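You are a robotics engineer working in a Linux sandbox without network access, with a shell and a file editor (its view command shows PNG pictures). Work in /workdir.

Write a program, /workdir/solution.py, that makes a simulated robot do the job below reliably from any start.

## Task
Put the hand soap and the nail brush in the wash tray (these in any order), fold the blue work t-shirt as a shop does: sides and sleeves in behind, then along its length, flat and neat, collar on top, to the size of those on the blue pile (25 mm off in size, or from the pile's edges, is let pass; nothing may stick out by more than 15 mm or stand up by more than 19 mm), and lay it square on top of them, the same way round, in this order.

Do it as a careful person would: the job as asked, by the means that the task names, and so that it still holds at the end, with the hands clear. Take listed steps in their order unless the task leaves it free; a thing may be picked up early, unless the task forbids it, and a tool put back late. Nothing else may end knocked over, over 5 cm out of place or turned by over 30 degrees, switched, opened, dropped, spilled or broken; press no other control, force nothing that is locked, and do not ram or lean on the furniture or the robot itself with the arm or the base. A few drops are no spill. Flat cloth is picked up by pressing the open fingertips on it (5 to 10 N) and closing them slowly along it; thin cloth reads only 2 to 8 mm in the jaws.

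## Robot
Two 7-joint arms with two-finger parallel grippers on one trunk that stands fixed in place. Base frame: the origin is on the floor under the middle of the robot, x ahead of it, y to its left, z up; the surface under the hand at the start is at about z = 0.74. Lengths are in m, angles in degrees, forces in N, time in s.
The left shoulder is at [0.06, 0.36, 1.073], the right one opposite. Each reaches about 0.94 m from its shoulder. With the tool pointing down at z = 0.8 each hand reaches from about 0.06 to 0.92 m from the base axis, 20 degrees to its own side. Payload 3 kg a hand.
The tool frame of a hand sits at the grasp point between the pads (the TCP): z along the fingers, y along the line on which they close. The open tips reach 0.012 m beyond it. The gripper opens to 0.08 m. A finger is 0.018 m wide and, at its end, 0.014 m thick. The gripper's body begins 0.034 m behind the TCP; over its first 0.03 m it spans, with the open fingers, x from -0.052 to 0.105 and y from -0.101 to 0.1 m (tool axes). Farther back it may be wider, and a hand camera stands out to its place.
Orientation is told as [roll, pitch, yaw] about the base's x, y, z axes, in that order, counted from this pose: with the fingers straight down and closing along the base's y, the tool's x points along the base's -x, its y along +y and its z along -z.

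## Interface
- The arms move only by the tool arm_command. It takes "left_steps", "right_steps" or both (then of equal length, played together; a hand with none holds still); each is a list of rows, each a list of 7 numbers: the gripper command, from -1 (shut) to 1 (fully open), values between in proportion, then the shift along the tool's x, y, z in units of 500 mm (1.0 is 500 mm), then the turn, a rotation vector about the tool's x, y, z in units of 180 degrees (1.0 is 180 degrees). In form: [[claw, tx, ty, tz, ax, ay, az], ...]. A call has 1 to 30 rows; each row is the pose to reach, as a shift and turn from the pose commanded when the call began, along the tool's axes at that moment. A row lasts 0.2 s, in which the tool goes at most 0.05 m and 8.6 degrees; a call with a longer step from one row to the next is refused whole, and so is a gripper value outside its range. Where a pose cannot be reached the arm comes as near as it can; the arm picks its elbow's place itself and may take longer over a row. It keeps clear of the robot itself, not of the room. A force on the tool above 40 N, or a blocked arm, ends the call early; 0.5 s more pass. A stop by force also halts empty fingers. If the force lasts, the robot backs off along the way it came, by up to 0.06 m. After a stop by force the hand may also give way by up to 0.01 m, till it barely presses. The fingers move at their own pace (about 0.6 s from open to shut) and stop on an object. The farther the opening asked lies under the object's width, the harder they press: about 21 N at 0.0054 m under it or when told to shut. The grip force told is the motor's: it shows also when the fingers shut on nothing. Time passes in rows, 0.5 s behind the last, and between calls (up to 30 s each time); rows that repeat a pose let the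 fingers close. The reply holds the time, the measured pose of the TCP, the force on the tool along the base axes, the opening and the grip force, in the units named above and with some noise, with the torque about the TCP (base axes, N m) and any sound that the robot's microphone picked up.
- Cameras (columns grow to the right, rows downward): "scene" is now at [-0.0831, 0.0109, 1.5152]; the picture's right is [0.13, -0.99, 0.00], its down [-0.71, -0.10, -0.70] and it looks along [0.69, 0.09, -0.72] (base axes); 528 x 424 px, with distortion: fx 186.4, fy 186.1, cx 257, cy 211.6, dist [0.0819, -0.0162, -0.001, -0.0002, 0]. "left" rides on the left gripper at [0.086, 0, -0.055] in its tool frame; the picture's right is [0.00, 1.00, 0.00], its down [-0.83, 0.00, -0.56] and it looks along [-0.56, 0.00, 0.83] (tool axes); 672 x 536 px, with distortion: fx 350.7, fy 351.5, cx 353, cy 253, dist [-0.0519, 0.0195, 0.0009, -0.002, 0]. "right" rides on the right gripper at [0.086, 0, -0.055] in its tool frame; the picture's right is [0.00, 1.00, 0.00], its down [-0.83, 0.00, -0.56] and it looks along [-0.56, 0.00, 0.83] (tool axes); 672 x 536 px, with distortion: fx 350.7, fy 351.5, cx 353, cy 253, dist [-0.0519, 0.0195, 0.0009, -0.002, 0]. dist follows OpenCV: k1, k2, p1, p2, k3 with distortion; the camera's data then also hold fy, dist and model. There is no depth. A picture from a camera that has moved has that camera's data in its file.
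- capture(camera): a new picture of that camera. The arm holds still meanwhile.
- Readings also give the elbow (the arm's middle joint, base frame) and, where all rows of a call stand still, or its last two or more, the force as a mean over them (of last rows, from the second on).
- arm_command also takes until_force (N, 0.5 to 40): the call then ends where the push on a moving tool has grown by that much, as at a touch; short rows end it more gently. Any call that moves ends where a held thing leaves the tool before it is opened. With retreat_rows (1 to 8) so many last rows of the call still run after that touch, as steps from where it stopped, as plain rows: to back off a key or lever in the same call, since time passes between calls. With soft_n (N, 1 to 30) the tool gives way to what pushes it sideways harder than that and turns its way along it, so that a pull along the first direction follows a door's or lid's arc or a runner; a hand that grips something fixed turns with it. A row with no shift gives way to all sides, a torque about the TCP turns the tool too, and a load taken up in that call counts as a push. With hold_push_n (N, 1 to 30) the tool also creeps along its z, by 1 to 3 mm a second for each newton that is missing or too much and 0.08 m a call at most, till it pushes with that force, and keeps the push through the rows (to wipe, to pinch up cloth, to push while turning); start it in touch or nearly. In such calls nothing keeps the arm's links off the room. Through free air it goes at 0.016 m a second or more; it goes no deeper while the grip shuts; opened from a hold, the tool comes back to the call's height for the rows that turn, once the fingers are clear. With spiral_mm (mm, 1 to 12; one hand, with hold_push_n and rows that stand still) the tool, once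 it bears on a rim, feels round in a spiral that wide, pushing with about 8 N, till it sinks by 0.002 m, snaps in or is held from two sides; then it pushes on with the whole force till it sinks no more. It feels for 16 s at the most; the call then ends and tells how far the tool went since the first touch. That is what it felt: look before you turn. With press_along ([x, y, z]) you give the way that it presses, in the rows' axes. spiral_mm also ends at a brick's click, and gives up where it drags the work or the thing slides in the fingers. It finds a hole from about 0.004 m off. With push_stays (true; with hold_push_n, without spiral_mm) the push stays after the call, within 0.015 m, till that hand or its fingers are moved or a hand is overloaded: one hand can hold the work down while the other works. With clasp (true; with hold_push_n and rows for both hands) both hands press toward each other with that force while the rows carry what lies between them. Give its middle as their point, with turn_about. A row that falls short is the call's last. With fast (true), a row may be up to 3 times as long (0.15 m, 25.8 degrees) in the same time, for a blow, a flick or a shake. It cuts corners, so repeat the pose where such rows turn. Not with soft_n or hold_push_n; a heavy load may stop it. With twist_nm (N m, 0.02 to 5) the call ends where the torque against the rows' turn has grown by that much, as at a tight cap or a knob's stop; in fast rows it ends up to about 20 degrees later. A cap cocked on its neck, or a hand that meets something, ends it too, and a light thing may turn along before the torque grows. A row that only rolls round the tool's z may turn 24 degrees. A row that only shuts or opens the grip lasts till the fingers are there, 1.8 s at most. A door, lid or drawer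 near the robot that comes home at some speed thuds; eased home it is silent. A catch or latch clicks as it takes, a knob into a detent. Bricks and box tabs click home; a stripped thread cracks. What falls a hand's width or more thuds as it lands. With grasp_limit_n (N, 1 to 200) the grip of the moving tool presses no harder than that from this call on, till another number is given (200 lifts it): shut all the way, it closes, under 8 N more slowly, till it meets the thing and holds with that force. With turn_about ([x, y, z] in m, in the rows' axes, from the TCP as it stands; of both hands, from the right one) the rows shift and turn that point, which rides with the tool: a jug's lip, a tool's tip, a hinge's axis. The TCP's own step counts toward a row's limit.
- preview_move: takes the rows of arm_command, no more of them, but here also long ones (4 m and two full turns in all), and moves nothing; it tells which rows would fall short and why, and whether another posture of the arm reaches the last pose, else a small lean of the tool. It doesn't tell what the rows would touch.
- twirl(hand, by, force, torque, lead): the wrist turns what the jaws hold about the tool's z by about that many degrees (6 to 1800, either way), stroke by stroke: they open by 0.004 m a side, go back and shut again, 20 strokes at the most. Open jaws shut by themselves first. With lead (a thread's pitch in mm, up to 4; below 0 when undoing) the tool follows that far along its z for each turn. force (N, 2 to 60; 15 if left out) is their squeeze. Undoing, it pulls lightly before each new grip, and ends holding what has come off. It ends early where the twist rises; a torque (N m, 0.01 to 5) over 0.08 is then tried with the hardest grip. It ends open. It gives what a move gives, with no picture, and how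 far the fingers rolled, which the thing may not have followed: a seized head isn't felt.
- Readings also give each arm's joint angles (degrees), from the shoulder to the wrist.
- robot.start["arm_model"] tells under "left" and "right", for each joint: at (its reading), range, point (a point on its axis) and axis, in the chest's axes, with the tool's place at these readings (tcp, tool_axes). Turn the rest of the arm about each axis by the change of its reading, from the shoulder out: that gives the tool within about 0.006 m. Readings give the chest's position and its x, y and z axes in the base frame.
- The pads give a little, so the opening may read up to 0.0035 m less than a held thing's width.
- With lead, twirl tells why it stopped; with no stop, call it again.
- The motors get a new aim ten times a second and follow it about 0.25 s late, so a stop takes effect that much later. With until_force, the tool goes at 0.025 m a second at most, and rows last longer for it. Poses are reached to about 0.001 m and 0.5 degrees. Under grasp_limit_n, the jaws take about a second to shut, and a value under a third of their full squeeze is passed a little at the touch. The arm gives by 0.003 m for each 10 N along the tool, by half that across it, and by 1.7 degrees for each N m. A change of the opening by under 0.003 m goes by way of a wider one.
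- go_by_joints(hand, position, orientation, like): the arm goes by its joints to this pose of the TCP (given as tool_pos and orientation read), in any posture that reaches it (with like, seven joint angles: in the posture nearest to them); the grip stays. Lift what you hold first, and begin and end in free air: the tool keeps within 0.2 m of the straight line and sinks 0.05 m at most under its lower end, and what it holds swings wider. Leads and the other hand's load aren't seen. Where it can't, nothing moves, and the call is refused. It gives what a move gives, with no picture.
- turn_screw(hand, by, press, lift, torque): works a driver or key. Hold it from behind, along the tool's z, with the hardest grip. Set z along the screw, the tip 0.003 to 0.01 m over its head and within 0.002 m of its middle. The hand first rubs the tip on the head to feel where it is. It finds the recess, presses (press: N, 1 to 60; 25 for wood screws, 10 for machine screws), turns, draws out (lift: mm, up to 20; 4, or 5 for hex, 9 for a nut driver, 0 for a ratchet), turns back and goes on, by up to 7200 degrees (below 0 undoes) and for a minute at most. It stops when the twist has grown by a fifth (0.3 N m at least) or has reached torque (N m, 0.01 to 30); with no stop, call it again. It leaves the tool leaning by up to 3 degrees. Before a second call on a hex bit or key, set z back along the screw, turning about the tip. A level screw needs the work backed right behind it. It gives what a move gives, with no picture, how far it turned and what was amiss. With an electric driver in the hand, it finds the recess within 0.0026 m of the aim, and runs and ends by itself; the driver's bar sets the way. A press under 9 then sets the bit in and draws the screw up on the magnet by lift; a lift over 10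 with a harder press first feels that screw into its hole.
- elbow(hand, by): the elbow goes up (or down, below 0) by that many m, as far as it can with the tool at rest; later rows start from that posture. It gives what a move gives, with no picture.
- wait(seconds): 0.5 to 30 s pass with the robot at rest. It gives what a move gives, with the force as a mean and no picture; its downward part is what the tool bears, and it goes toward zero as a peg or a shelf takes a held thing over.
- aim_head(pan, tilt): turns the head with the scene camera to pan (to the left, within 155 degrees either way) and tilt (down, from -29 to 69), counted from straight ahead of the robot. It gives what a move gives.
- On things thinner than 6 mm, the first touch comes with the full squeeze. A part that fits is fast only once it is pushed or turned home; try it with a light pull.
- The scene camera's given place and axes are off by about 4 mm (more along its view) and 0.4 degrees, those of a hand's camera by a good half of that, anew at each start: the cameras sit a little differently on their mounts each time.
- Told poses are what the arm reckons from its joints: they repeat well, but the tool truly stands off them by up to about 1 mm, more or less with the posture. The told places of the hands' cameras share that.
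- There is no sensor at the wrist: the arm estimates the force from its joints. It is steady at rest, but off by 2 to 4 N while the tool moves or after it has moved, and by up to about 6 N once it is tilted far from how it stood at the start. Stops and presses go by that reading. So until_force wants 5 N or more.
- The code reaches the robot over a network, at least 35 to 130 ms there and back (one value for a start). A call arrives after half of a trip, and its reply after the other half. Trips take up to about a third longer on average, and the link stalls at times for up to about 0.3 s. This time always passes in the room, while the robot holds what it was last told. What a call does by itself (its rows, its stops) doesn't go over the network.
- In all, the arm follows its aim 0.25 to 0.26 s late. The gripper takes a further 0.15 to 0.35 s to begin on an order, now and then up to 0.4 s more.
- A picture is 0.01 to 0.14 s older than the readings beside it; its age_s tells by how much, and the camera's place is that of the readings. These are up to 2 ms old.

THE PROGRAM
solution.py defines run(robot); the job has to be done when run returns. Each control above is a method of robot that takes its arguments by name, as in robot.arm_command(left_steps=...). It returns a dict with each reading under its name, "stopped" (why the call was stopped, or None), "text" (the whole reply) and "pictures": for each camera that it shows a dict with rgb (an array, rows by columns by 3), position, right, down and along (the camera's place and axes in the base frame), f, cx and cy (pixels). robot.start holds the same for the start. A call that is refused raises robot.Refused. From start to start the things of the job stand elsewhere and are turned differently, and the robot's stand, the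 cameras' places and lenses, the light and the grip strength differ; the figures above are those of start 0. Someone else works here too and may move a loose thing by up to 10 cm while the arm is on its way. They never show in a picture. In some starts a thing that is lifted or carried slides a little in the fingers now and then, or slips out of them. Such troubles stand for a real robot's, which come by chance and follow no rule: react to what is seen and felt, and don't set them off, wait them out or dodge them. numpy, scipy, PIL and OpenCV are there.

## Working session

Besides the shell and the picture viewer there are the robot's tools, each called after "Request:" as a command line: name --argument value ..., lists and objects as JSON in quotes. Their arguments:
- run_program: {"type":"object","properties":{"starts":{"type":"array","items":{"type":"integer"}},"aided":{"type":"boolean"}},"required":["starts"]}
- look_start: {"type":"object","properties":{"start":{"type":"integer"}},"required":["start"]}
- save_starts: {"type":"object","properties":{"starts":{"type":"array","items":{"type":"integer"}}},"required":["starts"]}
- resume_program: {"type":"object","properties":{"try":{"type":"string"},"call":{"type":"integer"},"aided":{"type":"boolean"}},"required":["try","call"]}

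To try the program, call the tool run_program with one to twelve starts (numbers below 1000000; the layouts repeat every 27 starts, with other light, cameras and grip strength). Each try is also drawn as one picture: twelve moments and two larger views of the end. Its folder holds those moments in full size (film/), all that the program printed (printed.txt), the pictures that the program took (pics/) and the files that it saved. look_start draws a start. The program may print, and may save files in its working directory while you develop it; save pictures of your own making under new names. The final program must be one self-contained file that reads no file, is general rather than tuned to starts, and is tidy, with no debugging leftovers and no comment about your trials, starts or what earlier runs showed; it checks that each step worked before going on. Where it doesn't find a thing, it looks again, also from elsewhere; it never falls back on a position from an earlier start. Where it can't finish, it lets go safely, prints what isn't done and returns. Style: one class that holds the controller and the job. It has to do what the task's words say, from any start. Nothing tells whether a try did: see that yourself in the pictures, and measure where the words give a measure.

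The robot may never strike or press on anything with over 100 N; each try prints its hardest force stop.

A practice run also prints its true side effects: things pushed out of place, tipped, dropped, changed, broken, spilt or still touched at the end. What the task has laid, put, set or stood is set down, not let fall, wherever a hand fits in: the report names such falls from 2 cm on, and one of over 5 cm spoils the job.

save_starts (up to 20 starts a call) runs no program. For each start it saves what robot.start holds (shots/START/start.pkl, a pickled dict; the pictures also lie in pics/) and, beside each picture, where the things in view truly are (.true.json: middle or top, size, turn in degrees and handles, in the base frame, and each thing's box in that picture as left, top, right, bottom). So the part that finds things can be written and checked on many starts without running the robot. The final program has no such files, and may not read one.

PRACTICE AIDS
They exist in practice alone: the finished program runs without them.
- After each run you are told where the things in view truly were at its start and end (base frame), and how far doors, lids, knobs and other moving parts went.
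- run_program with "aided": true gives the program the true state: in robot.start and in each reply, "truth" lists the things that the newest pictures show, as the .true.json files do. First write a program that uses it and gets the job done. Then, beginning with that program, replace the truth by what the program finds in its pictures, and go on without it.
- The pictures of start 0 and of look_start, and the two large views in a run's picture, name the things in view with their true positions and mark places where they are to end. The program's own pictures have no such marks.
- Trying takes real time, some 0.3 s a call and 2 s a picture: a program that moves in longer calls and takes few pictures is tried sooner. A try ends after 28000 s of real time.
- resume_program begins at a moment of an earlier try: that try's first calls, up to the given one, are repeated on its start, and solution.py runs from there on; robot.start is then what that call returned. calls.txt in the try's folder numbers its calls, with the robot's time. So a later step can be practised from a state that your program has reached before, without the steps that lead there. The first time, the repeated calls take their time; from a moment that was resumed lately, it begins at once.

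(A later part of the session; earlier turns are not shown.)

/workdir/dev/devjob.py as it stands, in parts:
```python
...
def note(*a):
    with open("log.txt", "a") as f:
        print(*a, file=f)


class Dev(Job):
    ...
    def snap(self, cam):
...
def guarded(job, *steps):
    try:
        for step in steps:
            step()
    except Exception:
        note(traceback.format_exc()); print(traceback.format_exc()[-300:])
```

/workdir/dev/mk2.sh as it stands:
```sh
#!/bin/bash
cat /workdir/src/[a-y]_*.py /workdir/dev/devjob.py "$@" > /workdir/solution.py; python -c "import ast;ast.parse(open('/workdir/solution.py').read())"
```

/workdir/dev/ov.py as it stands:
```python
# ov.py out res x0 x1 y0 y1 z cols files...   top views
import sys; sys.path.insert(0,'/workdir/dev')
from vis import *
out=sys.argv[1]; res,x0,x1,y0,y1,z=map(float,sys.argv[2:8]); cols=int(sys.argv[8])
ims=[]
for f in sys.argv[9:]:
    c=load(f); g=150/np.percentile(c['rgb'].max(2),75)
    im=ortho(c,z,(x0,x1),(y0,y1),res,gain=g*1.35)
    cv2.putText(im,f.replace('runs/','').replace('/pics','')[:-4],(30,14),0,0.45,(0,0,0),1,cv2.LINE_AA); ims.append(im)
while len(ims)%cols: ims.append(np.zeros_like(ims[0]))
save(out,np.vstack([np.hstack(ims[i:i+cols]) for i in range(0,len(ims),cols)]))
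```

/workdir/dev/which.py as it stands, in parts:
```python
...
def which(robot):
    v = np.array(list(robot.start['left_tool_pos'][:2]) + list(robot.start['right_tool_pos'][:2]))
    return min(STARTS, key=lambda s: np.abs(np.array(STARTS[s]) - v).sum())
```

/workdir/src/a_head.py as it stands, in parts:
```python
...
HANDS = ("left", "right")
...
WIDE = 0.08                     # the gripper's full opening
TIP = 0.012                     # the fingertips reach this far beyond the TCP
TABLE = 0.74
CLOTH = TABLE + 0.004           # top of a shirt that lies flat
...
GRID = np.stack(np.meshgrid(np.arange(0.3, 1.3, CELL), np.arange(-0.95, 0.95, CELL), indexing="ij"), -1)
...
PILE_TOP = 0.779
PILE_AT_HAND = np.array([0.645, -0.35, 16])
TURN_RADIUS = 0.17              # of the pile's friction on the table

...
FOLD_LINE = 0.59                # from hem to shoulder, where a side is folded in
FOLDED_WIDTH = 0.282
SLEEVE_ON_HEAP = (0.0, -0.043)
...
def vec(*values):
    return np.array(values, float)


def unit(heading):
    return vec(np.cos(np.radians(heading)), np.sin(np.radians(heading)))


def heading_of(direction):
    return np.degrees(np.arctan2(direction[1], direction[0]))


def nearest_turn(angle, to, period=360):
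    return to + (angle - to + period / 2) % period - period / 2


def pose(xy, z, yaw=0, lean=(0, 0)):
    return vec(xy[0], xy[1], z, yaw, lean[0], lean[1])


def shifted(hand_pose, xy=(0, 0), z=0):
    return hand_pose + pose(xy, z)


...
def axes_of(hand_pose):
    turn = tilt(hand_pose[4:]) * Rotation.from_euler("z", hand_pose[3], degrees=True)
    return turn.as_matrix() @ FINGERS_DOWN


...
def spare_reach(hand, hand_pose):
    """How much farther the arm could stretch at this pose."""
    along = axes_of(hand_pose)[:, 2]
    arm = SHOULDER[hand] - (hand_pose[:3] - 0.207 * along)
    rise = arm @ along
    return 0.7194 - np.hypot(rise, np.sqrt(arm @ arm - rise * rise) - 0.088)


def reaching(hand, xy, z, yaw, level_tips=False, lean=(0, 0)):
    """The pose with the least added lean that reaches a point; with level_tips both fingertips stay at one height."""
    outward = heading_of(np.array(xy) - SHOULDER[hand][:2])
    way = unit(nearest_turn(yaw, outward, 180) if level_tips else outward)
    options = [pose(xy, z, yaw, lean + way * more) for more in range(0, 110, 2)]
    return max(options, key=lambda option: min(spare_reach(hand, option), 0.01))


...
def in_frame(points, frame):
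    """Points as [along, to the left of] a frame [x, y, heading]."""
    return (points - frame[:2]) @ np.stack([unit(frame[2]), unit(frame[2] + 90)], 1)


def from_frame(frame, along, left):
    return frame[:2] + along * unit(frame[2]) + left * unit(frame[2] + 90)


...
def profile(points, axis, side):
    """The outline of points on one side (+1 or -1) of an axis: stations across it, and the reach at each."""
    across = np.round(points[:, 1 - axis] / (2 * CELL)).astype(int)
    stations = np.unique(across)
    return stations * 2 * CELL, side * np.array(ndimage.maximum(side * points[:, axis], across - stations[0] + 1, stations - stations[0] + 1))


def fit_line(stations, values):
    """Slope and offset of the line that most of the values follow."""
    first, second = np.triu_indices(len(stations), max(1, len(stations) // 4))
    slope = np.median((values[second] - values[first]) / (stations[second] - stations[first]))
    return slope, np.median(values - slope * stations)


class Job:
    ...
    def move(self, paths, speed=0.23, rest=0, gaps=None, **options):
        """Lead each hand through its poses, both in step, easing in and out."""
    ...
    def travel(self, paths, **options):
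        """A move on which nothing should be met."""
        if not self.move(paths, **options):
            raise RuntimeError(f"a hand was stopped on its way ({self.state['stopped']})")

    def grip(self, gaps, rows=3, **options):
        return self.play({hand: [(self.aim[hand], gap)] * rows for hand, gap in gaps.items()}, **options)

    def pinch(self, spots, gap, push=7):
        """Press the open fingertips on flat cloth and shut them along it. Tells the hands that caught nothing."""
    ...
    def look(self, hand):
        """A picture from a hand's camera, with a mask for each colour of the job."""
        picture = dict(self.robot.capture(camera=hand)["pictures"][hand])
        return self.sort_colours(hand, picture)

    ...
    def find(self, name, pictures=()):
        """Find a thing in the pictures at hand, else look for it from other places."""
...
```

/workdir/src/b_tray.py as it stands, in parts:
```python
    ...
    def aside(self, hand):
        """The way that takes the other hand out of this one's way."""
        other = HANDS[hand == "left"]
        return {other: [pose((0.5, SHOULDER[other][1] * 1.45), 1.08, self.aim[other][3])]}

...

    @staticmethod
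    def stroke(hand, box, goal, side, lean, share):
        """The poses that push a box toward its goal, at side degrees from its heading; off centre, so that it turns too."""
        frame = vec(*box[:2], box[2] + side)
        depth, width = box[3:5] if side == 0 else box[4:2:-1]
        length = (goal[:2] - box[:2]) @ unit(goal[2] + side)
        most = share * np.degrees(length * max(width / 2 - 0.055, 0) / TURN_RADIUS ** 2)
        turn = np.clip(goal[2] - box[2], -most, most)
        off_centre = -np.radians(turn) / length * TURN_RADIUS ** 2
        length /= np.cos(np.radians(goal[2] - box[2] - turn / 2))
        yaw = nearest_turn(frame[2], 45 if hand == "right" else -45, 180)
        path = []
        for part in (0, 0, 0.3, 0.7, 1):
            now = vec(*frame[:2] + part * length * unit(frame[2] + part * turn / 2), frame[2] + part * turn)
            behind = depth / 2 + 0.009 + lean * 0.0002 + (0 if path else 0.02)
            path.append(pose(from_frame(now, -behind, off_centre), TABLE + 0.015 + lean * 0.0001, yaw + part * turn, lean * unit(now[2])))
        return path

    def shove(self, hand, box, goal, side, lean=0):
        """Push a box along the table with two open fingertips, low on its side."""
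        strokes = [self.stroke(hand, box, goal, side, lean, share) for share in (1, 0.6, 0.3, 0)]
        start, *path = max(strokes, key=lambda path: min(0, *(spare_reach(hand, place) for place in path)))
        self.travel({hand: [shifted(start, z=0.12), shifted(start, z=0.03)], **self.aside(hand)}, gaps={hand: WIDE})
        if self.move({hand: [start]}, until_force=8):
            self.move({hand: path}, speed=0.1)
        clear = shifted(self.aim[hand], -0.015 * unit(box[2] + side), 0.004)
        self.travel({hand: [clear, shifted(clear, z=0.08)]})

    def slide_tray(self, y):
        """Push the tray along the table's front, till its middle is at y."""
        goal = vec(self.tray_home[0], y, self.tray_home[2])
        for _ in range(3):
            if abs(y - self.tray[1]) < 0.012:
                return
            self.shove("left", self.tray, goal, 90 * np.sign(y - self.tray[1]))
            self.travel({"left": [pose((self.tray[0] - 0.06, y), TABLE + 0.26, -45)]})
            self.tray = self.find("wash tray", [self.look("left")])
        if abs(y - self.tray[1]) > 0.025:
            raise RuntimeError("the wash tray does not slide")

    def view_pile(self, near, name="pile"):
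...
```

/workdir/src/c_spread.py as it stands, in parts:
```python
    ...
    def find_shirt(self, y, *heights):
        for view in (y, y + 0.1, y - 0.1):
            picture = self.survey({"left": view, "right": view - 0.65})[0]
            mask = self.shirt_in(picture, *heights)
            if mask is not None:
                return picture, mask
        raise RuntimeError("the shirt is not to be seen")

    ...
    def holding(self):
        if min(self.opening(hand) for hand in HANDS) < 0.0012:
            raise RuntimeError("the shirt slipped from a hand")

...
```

```bash
cd /workdir
python - <<'EOF'
import re
s=open('src/b_tray.py').read()
a=s.index("    @staticmethod\n    def stroke"); 
new='''    @staticmethod
    def stroke(hand, box, goal, side, lean, share):
        """The poses that push a box toward its goal, at side degrees from its heading; off centre, so that it turns too."""
        frame = vec(*box[:2], box[2] + side)
        depth, width = box[3:5] if side == 0 else box[4:2:-1]
        length = (goal[:2] - box[:2]) @ unit(goal[2] + side)
        most = share * np.degrees(length * max(width / 2 - 0.055, 0) / TURN_RADIUS ** 2)
        turn = np.clip(goal[2] - box[2], -most, most)
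        off_centre = -np.radians(turn) / length * TURN_RADIUS ** 2
        length /= np.cos(np.radians(goal[2] - box[2] - turn / 2))
        yaw = nearest_turn(frame[2], 45 if hand == "right" else -45, 180)
        path = []
        for part in (0, 0, 0.3, 0.7, 1):
            now = vec(*frame[:2] + part * length * unit(frame[2] + part * turn / 2), frame[2] + part * turn)
            behind = depth / 2 + 0.009 + lean * 0.0002 + (0 if path else 0.02)
            path.append(pose(from_frame(now, -behind, off_centre), TABLE + 0.0155, yaw + part * turn, lean * unit(now[2])))
        return path

    def shove(self, hand, box, goal, side, lean=0):
        """Push a box along the table with two open fingertips, low on its side. Tells about where it got to."""
        strokes = [self.stroke(hand, box, goal, side, lean, share) for share in (1, 0.6, 0.3, 0)]
        start, *path = max(strokes, key=lambda path: min(0, *(spare_reach(hand, place) for place in path)))
        self.travel({hand: [shifted(start, z=0.12), shifted(start, z=0.03)], **self.aside(hand)}, gaps={hand: WIDE})
        if self.move({hand: [start]}, until_force=8):
            self.move({hand: path}, speed=0.1)
        end = self.aim[hand]
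        clear = shifted(end, -0.015 * unit(box[2] + side), 0.004)
        self.travel({hand: [clear, shifted(clear, z=0.08)]})
        return box[:2] + end[:2] - path[0][:2]

    def slide_tray(self, y):
        """Push the tray along the table's front, till its middle is at y."""
        goal = vec(self.tray_home[0], y, self.tray_home[2])
        for _ in range(3):
            if abs(y - self.tray[1]) < 0.012:
                return
            self.shove("left", self.tray, goal, 90 * np.sign(y - self.tray[1]))
            self.travel({"left": [pose((self.tray[0] - 0.06, y), TABLE + 0.26, -45)]})
            self.tray = self.find("wash tray", [self.look("left")])
        if abs(y - self.tray[1]) > 0.025:
            raise RuntimeError("the wash tray does not slide")

    def view_pile(self, near, name="pile"):
        self.travel({"right": [pose((np.clip(near[0] - 0.22, 0.42, 0.56), near[1]), 1.25)]}, gaps={"right": WIDE})
        picture = self.look("right")
        self.pile = self.find(name, [picture])
        return picture

    def drag_pile(self, xy):
        """Draw the pile toward xy by pressing on its top. Tells about where it got to."""
        way, yaw = xy - self.pile[:2], self.pile[2]
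        press = reaching("right", from_frame(self.pile, -0.02, 0), PILE_TOP + 0.002, yaw, level_tips=True, lean=12 * unit(yaw))
        self.travel({"right": [shifted(press, z=0.09), shifted(press, z=0.02)], **self.aside("right")}, gaps={"right": WIDE})
        if self.move({"right": [press]}, speed=0.02):
            self.aim["right"] = press
            self.move({"right": [shifted(press, way * (1 + 0.003 / np.linalg.norm(way)))]}, speed=0.05)
        self.travel({"right": [shifted(self.aim["right"], z=0.07)]})
        return self.pile[:2] + self.aim["right"][:2] - press[:2]

    def fetch_pile(self):
        """Bring the pile to where both hands reach over it."""
        self.view_pile(self.pile)
        self.pile_home = self.pile
        for _ in range(10):
            turn = PILE_TURN - self.pile[2] if self.pile[2] < PILE_TURN - 8 else 0
            heading = self.pile[2] + turn
            goal = vec(*from_frame(vec(*PILE_CORNER, heading), -PILE_AHEAD, -self.pile[4] / 2), heading)
            run_up = np.radians(turn) * TURN_RADIUS ** 2 / 0.12
            target = goal[:2] - run_up * unit(heading + 90 - turn / 2)
            if np.linalg.norm(target - self.pile[:2]) > (0.03 if turn else 0.015):
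                self.view_pile(self.drag_pile(target))
            elif turn:
                self.view_pile(self.shove("right", self.pile, goal, 90))
            else:
                return
        raise RuntimeError("the pile does not slide")

    def return_pile(self, name):
        """Push the pile back to its place, with the fingers leaning clear of the shirt on it."""
        home = self.pile_home
        for _ in range(8):
            ahead, left = -in_frame(self.pile[:2], home)
            if abs(left) < 0.015 and ahead < 0.015:
                return
            side = 90 * np.sign(left) if abs(left) >= 0.015 else 0
            self.view_pile(self.shove("right", self.pile, home, side, lean=14), name)
        if np.linalg.norm(self.pile[:2] - home[:2]) > 0.035:
            raise RuntimeError("the pile does not slide back")
'''
open('src/b_tray.py','w').write(s[:a]+new)
s=open('src/a_head.py').read()
s=s.replace("PILE_AT_HAND = np.array([0.645, -0.35, 16])\n","""PILE_AHEAD, PILE_BEHIND = 0.205, 0.167          # from the middle of its outline to the collar's peaks and to the fold
PILE_CORNER, PILE_TURN = (0.785, -0.165), 24    # where its far left corner is within both hands' reach
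""")
open('src/a_head.py','w').write(s)
EOF
cat > src/d_fold.py <<'EOF'

    def measure_strip(self):
        """The shirt with its sides in: [x, y between the collar's peaks, heading toward them, length, width]."""
        points = GRID[self.find_shirt(0.2, CLOTH + 0.002)[1]]
        ys, far = profile(points, 0, 1)
        near = profile(points, 0, -1)[1]
        body = (ys > ys[0] + 0.07) & (ys < ys[-1] - 0.1)
        slope, offset = fit_line(ys[body], (far + near)[body] / 2)
        axis = vec(offset, 0, heading_of((-slope, -1)))
        local = in_frame(points, axis)
        collar, hem = local[np.abs(local[:, 1]) < 0.1, 0].max(), local[np.abs(local[:, 1]) < 0.1, 0].min()
        fold = local[np.abs(local[:, 0] - collar + FOLDED_LENGTH) < 0.02, 1]
        return vec(*from_frame(axis, collar, (fold.max() + fold.min()) / 2), axis[2], collar - hem, np.ptp(fold))

    @staticmethod
    def across(middle, z, heading, half, leans, pitch=0):
        """Both hands' poses on the ends of a fold that lies across a heading, their wrists leaning outward."""
        left, ahead = unit(heading + 90), pitch * unit(heading)
        return {"left": reaching("left", middle + half * left, z, heading - 90, lean=ahead - leans[0] * left),
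                "right": reaching("right", middle - half * left, z, heading + 90, lean=ahead + leans[1] * left)}

    def sweep(self, keys, **options):
        self.move({hand: [key[hand] for key in keys] for hand in HANDS}, **options)
        self.holding()

    def fold_onto_pile(self, strip):
        """Lift the shirt by both ends of its cross fold and lay it on the pile, the collar first."""
        fold, half = from_frame(strip, -FOLDED_LENGTH, 0), strip[4] / 2 - EDGE_INSET
        left = unit(strip[2] + 90)
        spots = {"left": reaching("left", fold + half * left, CLOTH + TIP + 0.002, strip[2] - 90, level_tips=True),
                 "right": pose(fold - half * left, CLOTH + TIP + 0.003, strip[2] + 90, 24 * left)}
        self.travel({"left": [pose((0.72, fold[1] + 0.2), 1.05, -90), shifted(spots["left"], (0, 0.05), 0.15)],
                     "right": [pose((0.55, -0.25), 1.0), shifted(spots["right"], (0, -0.25), 0.12)]})
        self.travel({"left": [shifted(spots["left"], z=0.1)], "right": [shifted(spots["right"], z=0.1)]})
        if self.pinch(spots, 0.045):
            raise RuntimeError("the cross fold could not be pinched")
        self.snap("left"); self.snap("right")
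        self.sweep([self.across(fold + (-0.015, -0.04), 0.87, -85, half, (0, 24)), self.across(fold + (-0.025, -0.17), 1.03, -70, half, (0, 24)),
                    self.across(vec(0.68, -0.08), 1.16, -45, half, (10, 30))])
        self.snap("scene")
        self.lay_on_pile(half)

    def lay_on_pile(self, half):
        def over(ahead, height, leans, pitch):
            return self.across(from_frame(self.pile, ahead - PILE_BEHIND, 0), PILE_TOP + height, self.pile[2], half, leans, pitch)

        self.sweep([self.across(vec(0.75, -0.17), 1.19, -5, half, (20, 20)), over(0.39, 0.4, (30, 10), 0)], rest=4)
        self.snap("scene")
        self.sweep([over(0.375, 0.36, (30, 10), 0), over(0.2, 0.215, (30, 20), 15)], speed=0.15)
        self.snap("scene")
        self.sweep([over(0.06, 0.085, (30, 24), 30), over(0.012, 0.03, (30, 24), 40)], speed=0.12)
        self.snap("scene"); self.snap("left"); self.snap("right")
        self.grip(dict.fromkeys(HANDS, 0.026), rows=1)
        off = {hand: self.aim[hand] - 0.045 * pose(axes_of(self.aim[hand])[:2, 2], axes_of(self.aim[hand])[2, 2] / 2) for hand in HANDS}
        self.travel({hand: [off[hand], shifted(off[hand], z=0.08)] for hand in HANDS})
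EOF
sed -i 's/^FOLDED_WIDTH = 0.282/FOLDED_WIDTH = 0.282\nFOLDED_LENGTH = 0.372\nEDGE_INSET = 0.013/' src/a_head.py
cat > dev/r9.py <<'EOF'

def run(robot):
    n = which(robot)
    j = Dev(robot)
    j.holding = lambda: None
    j.snap = lambda c: None
    th = [16, 24, 32, 16, 24, 32][n]
    j.pile = vec(*from_frame(vec(*PILE_CORNER, th), -PILE_AHEAD, -0.143), th, 0.372, 0.286)
    global PILE_TOP
    PILE_TOP += 0.02
    if n > 2: j.pile[:2] += (0.012, -0.008)
    k = j.across(vec(0.68, -0.08), 1.16, -45, 0.132, (10, 30))
    j.travel({h: [k[h]] for h in HANDS}, gaps=dict.fromkeys(HANDS, 0))
    guarded(j, lambda: j.lay_on_pile(0.132))
    print(open("log.txt").read().count("OFF"), open("log.txt").read().count("STOP"))
EOF
dev/mk2.sh dev/which.py dev/r9.py
```

```text
(no output)
```

Request:
run_program --starts '[0,2,3,5]' --aided true

```text
start 0: the program ran to its end; ended at 21 s after 6 calls; force stops 0; side effects: none; picture: runs/024_start0/film.png
truly, at the start (base frame, m): hand soap middle [0.604, -0.107, 0.752], turned -89.0 degrees; wash tray top [0.695, 0.33, 0.744], turned -90.0 degrees; nail brush middle [0.621, -0.206, 0.753], turned -115.0 degrees; blue work t-shirt middle [0.768, -0.025, 0.764], its own corners (two of the hem, then the upper outer ends) [[0.737, 0.151, 0.75], [0.764, 0.064, 0.741], [0.823, 0.102, 0.741], [0.798, 0.022, 0.784]], the middle of its top edge [0.762, 0.011, 0.776], 22% lying open; wash tray middle [0.695, 0.33, 0.751], turned -90.0 degrees; folded blue t-shirt middle [0.803, -0.542, 0.769], turned -97.0 degrees; folded blue t-shirt middle [0.807, -0.555, 0.749], turned -99.0 degrees
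truly, at the end (base frame, m): hand soap middle [0.604, -0.107, 0.752], turned -89.0 degrees; wash tray top [0.695, 0.33, 0.744], turned -90.0 degrees; nail brush middle [0.621, -0.206, 0.753], turned -115.0 degrees; blue work t-shirt middle [0.768, -0.025, 0.764], its own corners (two of the hem, then the upper outer ends) [[0.737, 0.151, 0.75], [0.764, 0.064, 0.741], [0.823, 0.102, 0.741], [0.798, 0.022, 0.784]], the middle of its top edge [0.762, 0.011, 0.776], 22% lying open; folded blue t-shirt middle [0.803, -0.542, 0.769], turned -97.0 degrees; folded blue t-shirt middle [0.807, -0.555, 0.749], turned -99.0 degrees
0 0

start 2: the program ran to its end; ended at 21 s after 6 calls; force stops 0; side effects: none; picture: runs/024_start2/film.png
truly, at the start (base frame, m): hand soap middle [0.591, -0.099, 0.752], turned -73.0 degrees; wash tray top [0.695, 0.33, 0.744], turned -90.0 degrees; nail brush middle [0.585, -0.294, 0.753], turned -99.0 degrees; blue work t-shirt middle [0.768, -0.025, 0.764], its own corners (two of the hem, then the upper outer ends) [[0.737, 0.15, 0.75], [0.764, 0.064, 0.741], [0.823, 0.102, 0.741], [0.798, 0.021, 0.784]], the middle of its top edge [0.762, 0.011, 0.776], 22% lying open; wash tray middle [0.695, 0.33, 0.751], turned -90.0 degrees
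truly, at the end (base frame, m): hand soap middle [0.591, -0.099, 0.752], turned -73.0 degrees; wash tray top [0.695, 0.33, 0.744], turned -90.0 degrees; nail brush middle [0.585, -0.294, 0.753], turned -99.0 degrees; blue work t-shirt middle [0.768, -0.025, 0.764], its own corners (two of the hem, then the upper outer ends) [[0.737, 0.15, 0.75], [0.764, 0.064, 0.741], [0.823, 0.102, 0.741], [0.798, 0.021, 0.784]], the middle of its top edge [0.762, 0.011, 0.776], 22% lying open; folded blue t-shirt middle [0.833, -0.465, 0.769], turned -97.0 degrees; folded blue t-shirt middle [0.837, -0.478, 0.749], turned -99.0 degrees
0 0

start 3: the program ran to its end; ended at 24 s after 6 calls; force stops 0; side effects: none; picture: runs/024_start3/film.png
truly, at the start (base frame, m): hand soap middle [0.617, -0.145, 0.752], turned -98.0 degrees; wash tray top [0.695, 0.33, 0.744], turned -90.0 degrees; nail brush middle [0.69, -0.271, 0.753], turned -102.0 degrees; blue work t-shirt middle [0.768, -0.025, 0.764], its own corners (two of the hem, then the upper outer ends) [[0.737, 0.15, 0.75], [0.764, 0.064, 0.741], [0.823, 0.102, 0.741], [0.798, 0.021, 0.784]], the middle of its top edge [0.762, 0.011, 0.776], 22% lying open; wash tray middle [0.695, 0.33, 0.751], turned -90.0 degrees
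truly, at the end (base frame, m): hand soap middle [0.617, -0.145, 0.752], turned -98.0 degrees; wash tray top [0.695, 0.33, 0.744], turned -90.0 degrees; nail brush middle [0.69, -0.271, 0.753], turned -102.0 degrees; blue work t-shirt middle [0.768, -0.025, 0.764], its own corners (two of the hem, then the upper outer ends) [[0.737, 0.15, 0.75], [0.764, 0.064, 0.741], [0.823, 0.102, 0.741], [0.798, 0.021, 0.784]], the middle of its top edge [0.762, 0.011, 0.776], 22% lying open; folded blue t-shirt middle [0.822, -0.539, 0.769], turned -102.0 degrees; folded blue t-shirt middle [0.824, -0.545, 0.749], turned -104.0 degrees
0 0

start 5: the program ran to its end; ended at 22 s after 6 calls; force stops 0; side effects: none; picture: runs/024_start5/film.png
truly, at the start (base frame, m): hand soap middle [0.675, -0.236, 0.752], turned -81.0 degrees; wash tray top [0.695, 0.33, 0.744], turned -90.0 degrees; nail brush middle [0.591, -0.269, 0.753], turned -115.0 degrees; blue work t-shirt middle [0.768, -0.025, 0.764], its own corners (two of the hem, then the upper outer ends) [[0.737, 0.15, 0.75], [0.764, 0.064, 0.741], [0.823, 0.102, 0.741], [0.798, 0.021, 0.784]], the middle of its top edge [0.762, 0.011, 0.776], 22% lying open; wash tray middle [0.695, 0.33, 0.751], turned -90.0 degrees
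truly, at the end (base frame, m): hand soap middle [0.675, -0.236, 0.752], turned -81.0 degrees; wash tray top [0.695, 0.33, 0.744], turned -90.0 degrees; nail brush middle [0.591, -0.269, 0.753], turned -115.0 degrees; blue work t-shirt middle [0.768, -0.025, 0.764], its own corners (two of the hem, then the upper outer ends) [[0.737, 0.15, 0.75], [0.764, 0.064, 0.741], [0.823, 0.102, 0.741], [0.798, 0.021, 0.784]], the middle of its top edge [0.762, 0.011, 0.776], 22% lying open; folded blue t-shirt middle [0.809, -0.52, 0.769], turned -101.0 degrees; folded blue t-shirt middle [0.811, -0.528, 0.749], turned -103.0 degrees
4 0
```

```bash
cd /workdir; cat > dev/r10.py <<'EOF'

def run(robot):
    j = Dev(robot)
    j.table_front, j.table_end = 0.534, 0.70
    j.pile = vec(0.83, -0.5, 14, 0.372, 0.286)
    def go():
        j.fetch_pile()
        strip = j.measure_strip(); note("strip", strip)
        j.fold_onto_pile(strip)
    guarded(j, go)
    j.travel({"left": [pose((0.5, 0.2), 1.1)], "right": [pose((0.45, j.pile[1]), 1.2)]}, gaps=dict.fromkeys(HANDS, WIDE))
    j.snap("right"); j.snap("scene")
EOF
dev/mk2.sh dev/r10.py
```

```text
(no output)
```

Request:
resume_program --try "013_start17" --call 61 --aided true

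```text
start 17: the program ran to its end; ended at 229 s after 35 calls; force stops 0; side effects: shop pile was pushed out of place; wash tray was pushed out of place; picture: runs/025_start17/film.png
truly, at the start (base frame, m): hand soap middle [0.587, -0.104, 0.752], turned -91.0 degrees; wash tray top [0.695, 0.33, 0.744], turned -90.0 degrees; nail brush middle [0.609, -0.202, 0.753], turned -60.0 degrees; blue work t-shirt middle [0.768, -0.025, 0.764], its own corners (two of the hem, then the upper outer ends) [[0.737, 0.15, 0.75], [0.764, 0.064, 0.741], [0.823, 0.102, 0.741], [0.798, 0.021, 0.784]], the middle of its top edge [0.762, 0.011, 0.776], 22% lying open; wash tray middle [0.695, 0.33, 0.751], turned -90.0 degrees
truly, at the end (base frame, m): hand soap middle [0.722, 0.639, 0.756], turned -90.0 degrees; wash tray top [0.694, 0.642, 0.744], turned -90.0 degrees; nail brush middle [0.655, 0.639, 0.757], turned -90.0 degrees; blue work t-shirt middle [0.661, -0.355, 0.785], its own corners (two of the hem, then the upper outer ends) [[0.705, -0.195, 0.756], [0.801, -0.508, 0.742], [0.788, -0.394, 0.783], [0.739, -0.242, 0.792]], the middle of its top edge [0.843, -0.301, 0.779], 37% lying open
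```

```bash
cd /workdir; cut -c1-220 runs/025_start17/log.txt; ls runs/025_start17/pics | grep png | tr '\n' ' '
```

```text
#1 t=162.8 r=7 fetch_pile>view_pile  
      r [ 0.561 -0.5    1.25 ] [ 0. -0.  0.] op 0.0797 F [0.1, 2.0, 1.3] 
#2 pic right {'own_corners': [[0.86, 0.601, 0.742], [0.597, 0.602, 0.742], [0.749, 0.078, 0.741], [0.675, 0.095, 0.755]], 'neck': [0.731, -0.051, 0.742], 'top_z': 0.776}
   spot pile [ 0.854 -0.498 19.537  0.346  0.274]
#3 t=166.8 r=12 fetch_pile>drag_pile  
      r [ 0.835 -0.504  0.801] [20. 11.  4.] op 0.0797 F [0.4, -1.6, 1.0] 
      l [0.501 0.522 1.08 ] [0. 0. 0.] op 0.0799 F [-0.4, 0.1, -1.0] 
#4 t=169.1 r=19 fetch_pile>drag_pile  
      r [ 0.836 -0.505  0.789] [20. 11.  4.] op 0.0797 F [-6.2, -0.5, 14.5]  OFF [0.001 0.    0.008 0.174 0.049 0.161]
        q [-3.9, 61.7, -11.1, 67.6, 23.2, 42.6, -44.0]
#5 t=175.5 r=34 fetch_pile>drag_pile  
      r [ 0.621 -0.37   0.789] [19. 12.  4.] op 0.079 F [9.2, -5.9, 14.1]  OFF [ 0.005 -0.002  0.008 -0.337  0.684  0.164]
        q [6.6, 29.8, -4.4, 129.2, 33.2, 10.5, -48.3]
#6 t=176.9 r=37 fetch_pile>drag_pile  
      r [ 0.618 -0.367  0.85 ] [20. 11.  4.] op 0.0797 F [1.6, -3.2, -0.6]  OFF [-0.003  0.003 -0.009  0.4   -0.595 -0.118]
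        q [12.6, 20.5, -11.4, 132.4, 26.0, 17.5, -41.6]
#7 t=180.1 r=40 fetch_pile>view_pile  
      r [ 0.42  -0.361  1.251] [-0.  0. -0.] op 0.0797 F [2.3, -1.1, -1.0] 
#8 pic right {'own_corners': [[0.86, 0.601, 0.742], [0.597, 0.602, 0.742], [0.749, 0.078, 0.741], [0.675, 0.095, 0.755]], 'neck': [0.731, -0.051, 0.742], 'top_z': 0.776}
   spot pile [ 0.643 -0.362 18.435  0.348  0.275]
#9 t=183.1 r=46 find_shirt>survey  
      l [0.55 0.2  1.25] [-0. -0.  0.] op 0.0799 F [0.1, 0.8, -1.0] 
      r [ 0.551 -0.45   1.251] [0. 0. 0.] op 0.0797 F [-0.5, -1.1, 1.5] 
#10 pic left {'own_corners': [[0.86, 0.601, 0.742], [0.597, 0.602, 0.742], [0.749, 0.078, 0.741], [0.675, 0.095, 0.755]], 'neck': [0.731, -0.051, 0.742], 'top_z': 0.776}
#11 pic right {'own_corners': [[0.86, 0.601, 0.742], [0.597, 0.602, 0.742], [0.749, 0.078, 0.741], [0.675, 0.095, 0.755]], 'neck': [0.731, -0.051, 0.742], 'top_z': 0.776}
strip [  0.716  -0.07  -89.682   0.686   0.304]
#13 t=190.9 r=59 go>fold_onto_pile  
      l [0.853 0.353 0.908] [-180.    2.   -0.] op 0.0799 F [0.1, -0.9, -0.4] 
      r [0.576 0.052 0.88 ] [ 0. 24.  0.] op 0.0797 F [2.3, -2.9, 0.6] 
#14 t=193.3 r=63 go>fold_onto_pile  
      l [0.854 0.304 0.857] [-180.    2.   -0.] op 0.0799 F [-0.1, 1.2, 0.7] 
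      r [0.575 0.301 0.86 ] [ 0. 24.  0.] op 0.0797 F [-0.1, -2.1, 1.9] 
#15 t=194.7 r=72 fold_onto_pile>pinch  
      l [0.853 0.303 0.77 ] [-180.    2.   -0.] op 0.045 F [0.5, -0.1, 0.8] 
      r [0.575 0.302 0.773] [ 0. 24.  0.] op 0.0446 F [0.5, -1.9, 1.7] 
#16 t=195.8 r=97 fold_onto_pile>pinch  
      l [0.853 0.303 0.758] [-180.    2.   -0.] op 0.045 F [0.4, -0.2, 1.2] 
      r [0.575 0.302 0.761] [ 0. 24.  0.] op 0.0446 F [-0.5, -1.0, 1.0] 
#17 t=203.4 r=234 fold_onto_pile>pinch {'hold_push_n': 7} 
      l [0.854 0.303 0.757] [-180.    2.   -0.] op 0.0031 F [0.5, 0.3, 6.2] 
      r [0.578 0.301 0.757] [ 0. 24.  0.] op 0.0056 F [-0.3, -2.7, 6.2] 
#18 t=204.6 r=255 fold_onto_pile>pinch  
      l [0.854 0.303 0.759] [-180.    2.   -0.] op 0.0027 F [-1.1, -0.5, -0.4]  OFF [-0.     0.    -0.004 -0.1   -0.1   -0.004]
        q [-2.7, 75.0, 14.8, 45.2, -16.6, 59.4, -170.6]
      r [0.578 0.302 0.76 ] [ 0. 24.  0.] op 0.0054 F [2.0, -1.1, 0.7] 
#19 pic left {'own_corners': [[0.861, 0.594, 0.742], [0.597, 0.59, 0.742], [0.749, 0.09, 0.741], [0.675, 0.11, 0.755]], 'neck': [0.734, -0.035, 0.742], 'top_z': 0.771}
#20 pic right {'own_corners': [[0.861, 0.594, 0.742], [0.597, 0.59, 0.742], [0.749, 0.09, 0.741], [0.675, 0.11, 0.755]], 'neck': [0.734, -0.035, 0.742], 'top_z': 0.771}
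#21 t=209.0 r=325 fold_onto_pile>sweep  
      l [0.779 0.017 1.159] [-135.    9.  -15.] op 0.0025 F [-0.3, 0.4, -2.2] 
      r [ 0.582 -0.177  1.161] [45. 21. 21.] op 0.005 F [1.4, -0.6, -0.7] 
#22 pic scene {'own_corners': [[0.812, 0.047, 0.834], [0.538, -0.179, 0.852], [0.652, -0.114, 0.875], [0.728, -0.028, 0.868]], 'neck': [0.691, -0.08, 0.803], 'top_z': 1.166}
      true pile [0.662, -0.358, 0.769] 20.0
#23 t=213.9 r=387 lay_on_pile>sweep  
      l [ 0.812 -0.16   1.177] [-72.  36. -46.] op 0.0023 F [1.6, -1.3, -0.7] 
      r [ 0.899 -0.42   1.183] [108.  31.   7.] op 0.0049 F [1.8, -2.0, 0.8]  OFF [ 0.001  0.003  0.004 -0.035  0.083 -0.228]
        q [7.1, 44.9, -25.7, 48.8, 32.1, 60.9, -124.2]
#24 pic scene {'own_corners': [[0.773, -0.145, 0.864], [0.912, -0.491, 0.879], [0.882, -0.371, 0.889], [0.836, -0.222, 0.889]], 'neck': [0.866, -0.298, 0.822], 'top_z': 1.189}
#25 t=217.2 r=436 lay_on_pile>sweep  
      l [ 0.63  -0.22   0.995] [-71.  24. -24.] op 0.0023 F [0.9, 0.6, -1.5] 
      r [ 0.719 -0.484  0.994] [109.   8.  24.] op 0.0049 F [2.2, -1.6, 1.2] 
#26 pic scene {'own_corners': [[0.699, -0.203, 0.744], [0.796, -0.506, 0.742], [0.809, -0.391, 0.783], [0.767, -0.24, 0.791]], 'neck': [0.847, -0.296, 0.744], 'top_z': 1.001}
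      true pile [0.662, -0.358, 0.769] 20.0
#27 t=220.9 r=485 lay_on_pile>sweep  
      l [ 0.451 -0.28   0.811] [-71.  48. -16.] op 0.0023 F [0.5, 0.3, -0.5] 
      r [ 0.541 -0.545  0.808] [109.  30.  36.] op 0.0047 F [3.0, -3.1, 1.7] 
#28 pic scene {'own_corners': [[0.705, -0.194, 0.756], [0.801, -0.508, 0.742], [0.788, -0.394, 0.783], [0.739, -0.242, 0.793]], 'neck': [0.843, -0.301, 0.78], 'top_z': 0.817}
      true pile [0.662, -0.358, 0.769] 20.0
#29 pic left {'own_corners': [[0.705, -0.195, 0.756], [0.801, -0.508, 0.742], [0.788, -0.394, 0.783], [0.739, -0.242, 0.793]], 'neck': [0.843, -0.301, 0.78], 'top_z': 0.817}
      true pile [0.662, -0.358, 0.769] 20.0
#30 pic right {'own_corners': [[0.705, -0.195, 0.756], [0.801, -0.508, 0.742], [0.788, -0.394, 0.783], [0.739, -0.242, 0.793]], 'neck': [0.843, -0.301, 0.78], 'top_z': 0.817}
      true pile [0.662, -0.358, 0.769] 20.0
#31 t=222.3 r=506 lay_on_pile>grip  
      l [ 0.451 -0.28   0.81 ] [-71.  48. -16.] op 0.0265 F [0.0, -0.5, -0.5] 
      r [ 0.541 -0.545  0.808] [109.  30.  36.] op 0.0257 F [2.5, -1.3, 1.1] 
#32 t=224.1 r=517 fold_onto_pile>lay_on_pile  
      l [ 0.419 -0.269  0.905] [-71.  48. -16.] op 0.0265 F [-0.7, -0.7, 0.2] 
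      r [ 0.519 -0.569  0.903] [109.  30.  36.] op 0.0257 F [0.6, -2.4, 0.3] 
#33 t=228.6 r=523   
      l [0.498 0.198 1.101] [-0.  0. -0.] op 0.0799 F [-1.0, -1.8, -0.4] 
      r [ 0.447 -0.361  1.199] [ 0.  0. -0.] op 0.0799 F [1.1, -1.3, 0.0] 
#34 pic right {'own_corners': [[0.705, -0.195, 0.756], [0.801, -0.508, 0.742], [0.788, -0.394, 0.783], [0.739, -0.242, 0.792]], 'neck': [0.843, -0.301, 0.779], 'top_z': 0.813}
#35 pic scene {'own_corners': [[0.705, -0.195, 0.756], [0.801, -0.508, 0.742], [0.788, -0.394, 0.783], [0.739, -0.242, 0.792]], 'neck': [0.843, -0.301, 0.779], 'top_z': 0.813}
085_right.png 093_right.png 095_left.png 096_right.png 106_left.png 107_right.png 109_scene.png 111_scene.png 113_scene.png 115_scene.png 116_left.png 117_right.png 121_right.png 122_scene.png 
```

View /workdir/runs/025_start17/film.png

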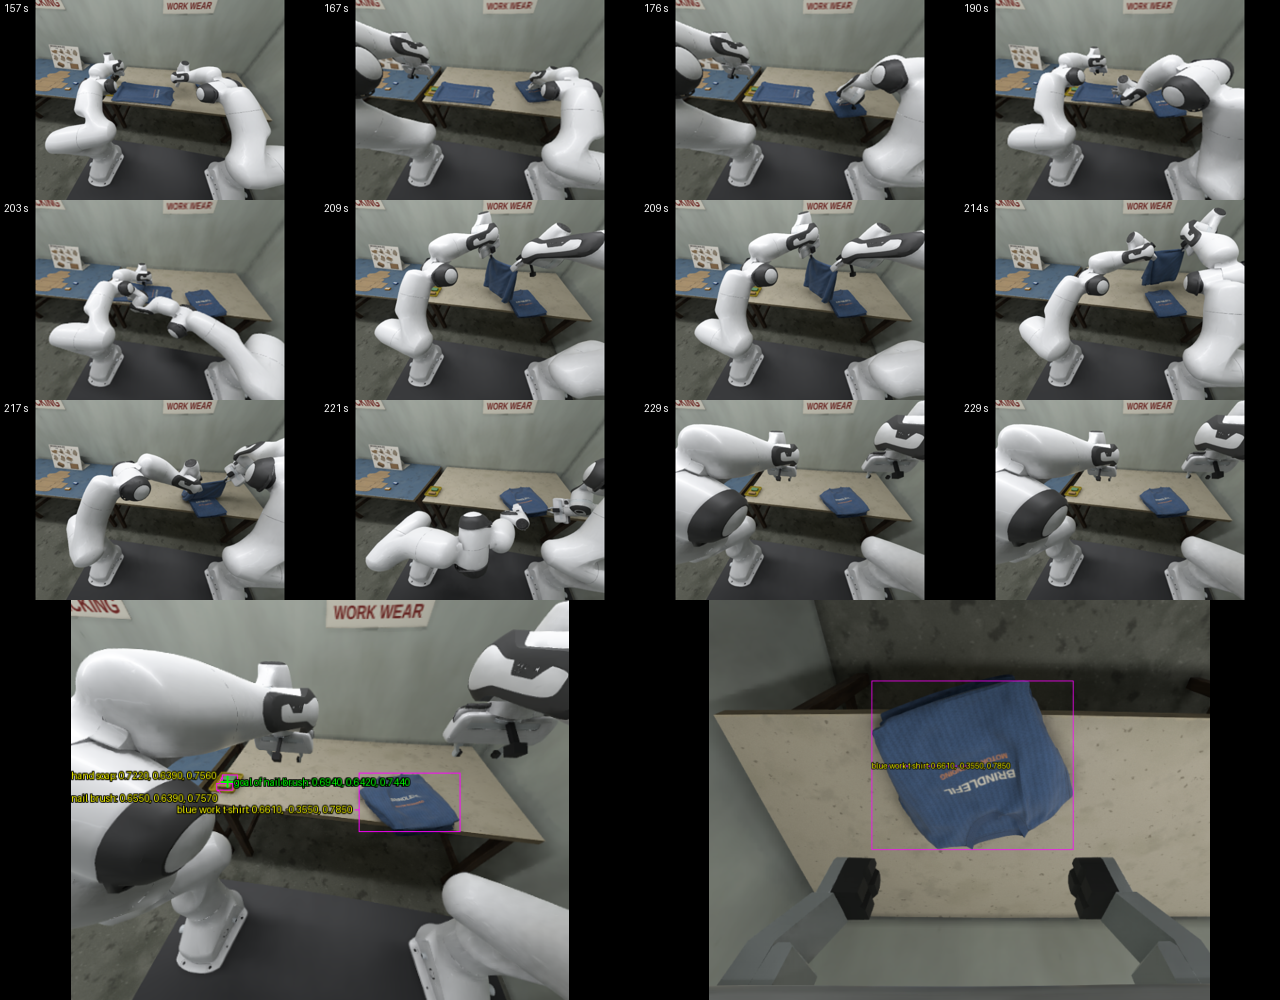

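```bash
cd /workdir
P=runs/025_start17/pics; python dev/ov.py tmp/a.png 0.0007 0.4 0.95 -0.65 -0.08 0.785 2 $P/121_right.png $P/093_right.png; cat dev/mont.py; python - <<'EOF'
import cv2,numpy as np
P='/workdir/runs/025_start17/pics/'
ims=[]
for f in ['109_scene','111_scene','113_scene','115_scene']:
    im=cv2.imread(P+f+'.png'); c=im[60:300,230:470]; ims.append(cv2.resize(c,None,fx=2.8,fy=2.8,interpolation=cv2.INTER_CUBIC))
r1=np.hstack(ims[:2]); r2=np.hstack(ims[2:])
r3=np.hstack([cv2.imread(P+'106_left.png'),cv2.imread(P+'107_right.png')])
cv2.imwrite('/workdir/tmp/b.png',np.clip(np.vstack([r1,r2,r3])*1.3,0,255).astype(np.uint8))
EOF
tail -40 runs/025_start17/calls.txt | tr '\n' ';'
```

```text
import sys,cv2,numpy as np,os
# usage: mont.py out cols height files...
out,cols,H=sys.argv[1],int(sys.argv[2]),int(sys.argv[3])
ims=[]
for f in sys.argv[4:]:
    crop=None
    if ':' in f:
        f,c=f.split(':'); crop=[int(v) for v in c.split(',')]
    im=cv2.imread(f)
    if crop: im=im[crop[1]:crop[3],crop[0]:crop[2]]
    im=cv2.resize(im,(int(im.shape[1]*H/im.shape[0]),H),interpolation=cv2.INTER_AREA if H<im.shape[0] else cv2.INTER_CUBIC)
    cv2.putText(im,os.path.basename(f)[:-4],(4,16),0,0.55,(0,255,255),1,cv2.LINE_AA)
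    ims.append(im)
W=max(i.shape[1] for i in ims)
ims=[np.pad(i,((0,0),(0,W-i.shape[1]),(0,0))) for i in ims]
while len(ims)%cols: ims.append(np.zeros_like(ims[0]))
cv2.imwrite(out,np.vstack([np.hstack(ims[i:i+cols]) for i in range(0,len(ims),cols)]))
57 149.1 s arm_command;58 153.3 s arm_command;59 154.9 s arm_command;60 157.2 s arm_command;61 161.2 s arm_command;62 162.8 s arm_command;63 162.9 s capture;64 166.8 s arm_command;65 169.1 s arm_command;66 175.5 s arm_command;67 176.9 s arm_command;68 180.1 s arm_command;69 180.2 s capture;70 183.1 s arm_command;71 183.2 s capture;72 183.3 s capture;73 190.1 s arm_command;74 190.9 s arm_command;75 193.3 s arm_command;76 194.7 s arm_command;77 195.8 s arm_command;78 203.4 s arm_command;79 204.6 s arm_command;80 204.7 s capture;81 204.8 s capture;82 209.0 s arm_command;83 209.1 s capture;84 213.9 s arm_command;85 214.0 s capture;86 217.2 s arm_command;87 217.3 s capture;88 220.9 s arm_command;89 220.9 s capture;90 221.1 s capture;91 221.1 s capture;92 222.3 s arm_command;93 224.1 s arm_command;94 228.6 s arm_command;95 228.7 s capture;96 228.8 s capture;
```

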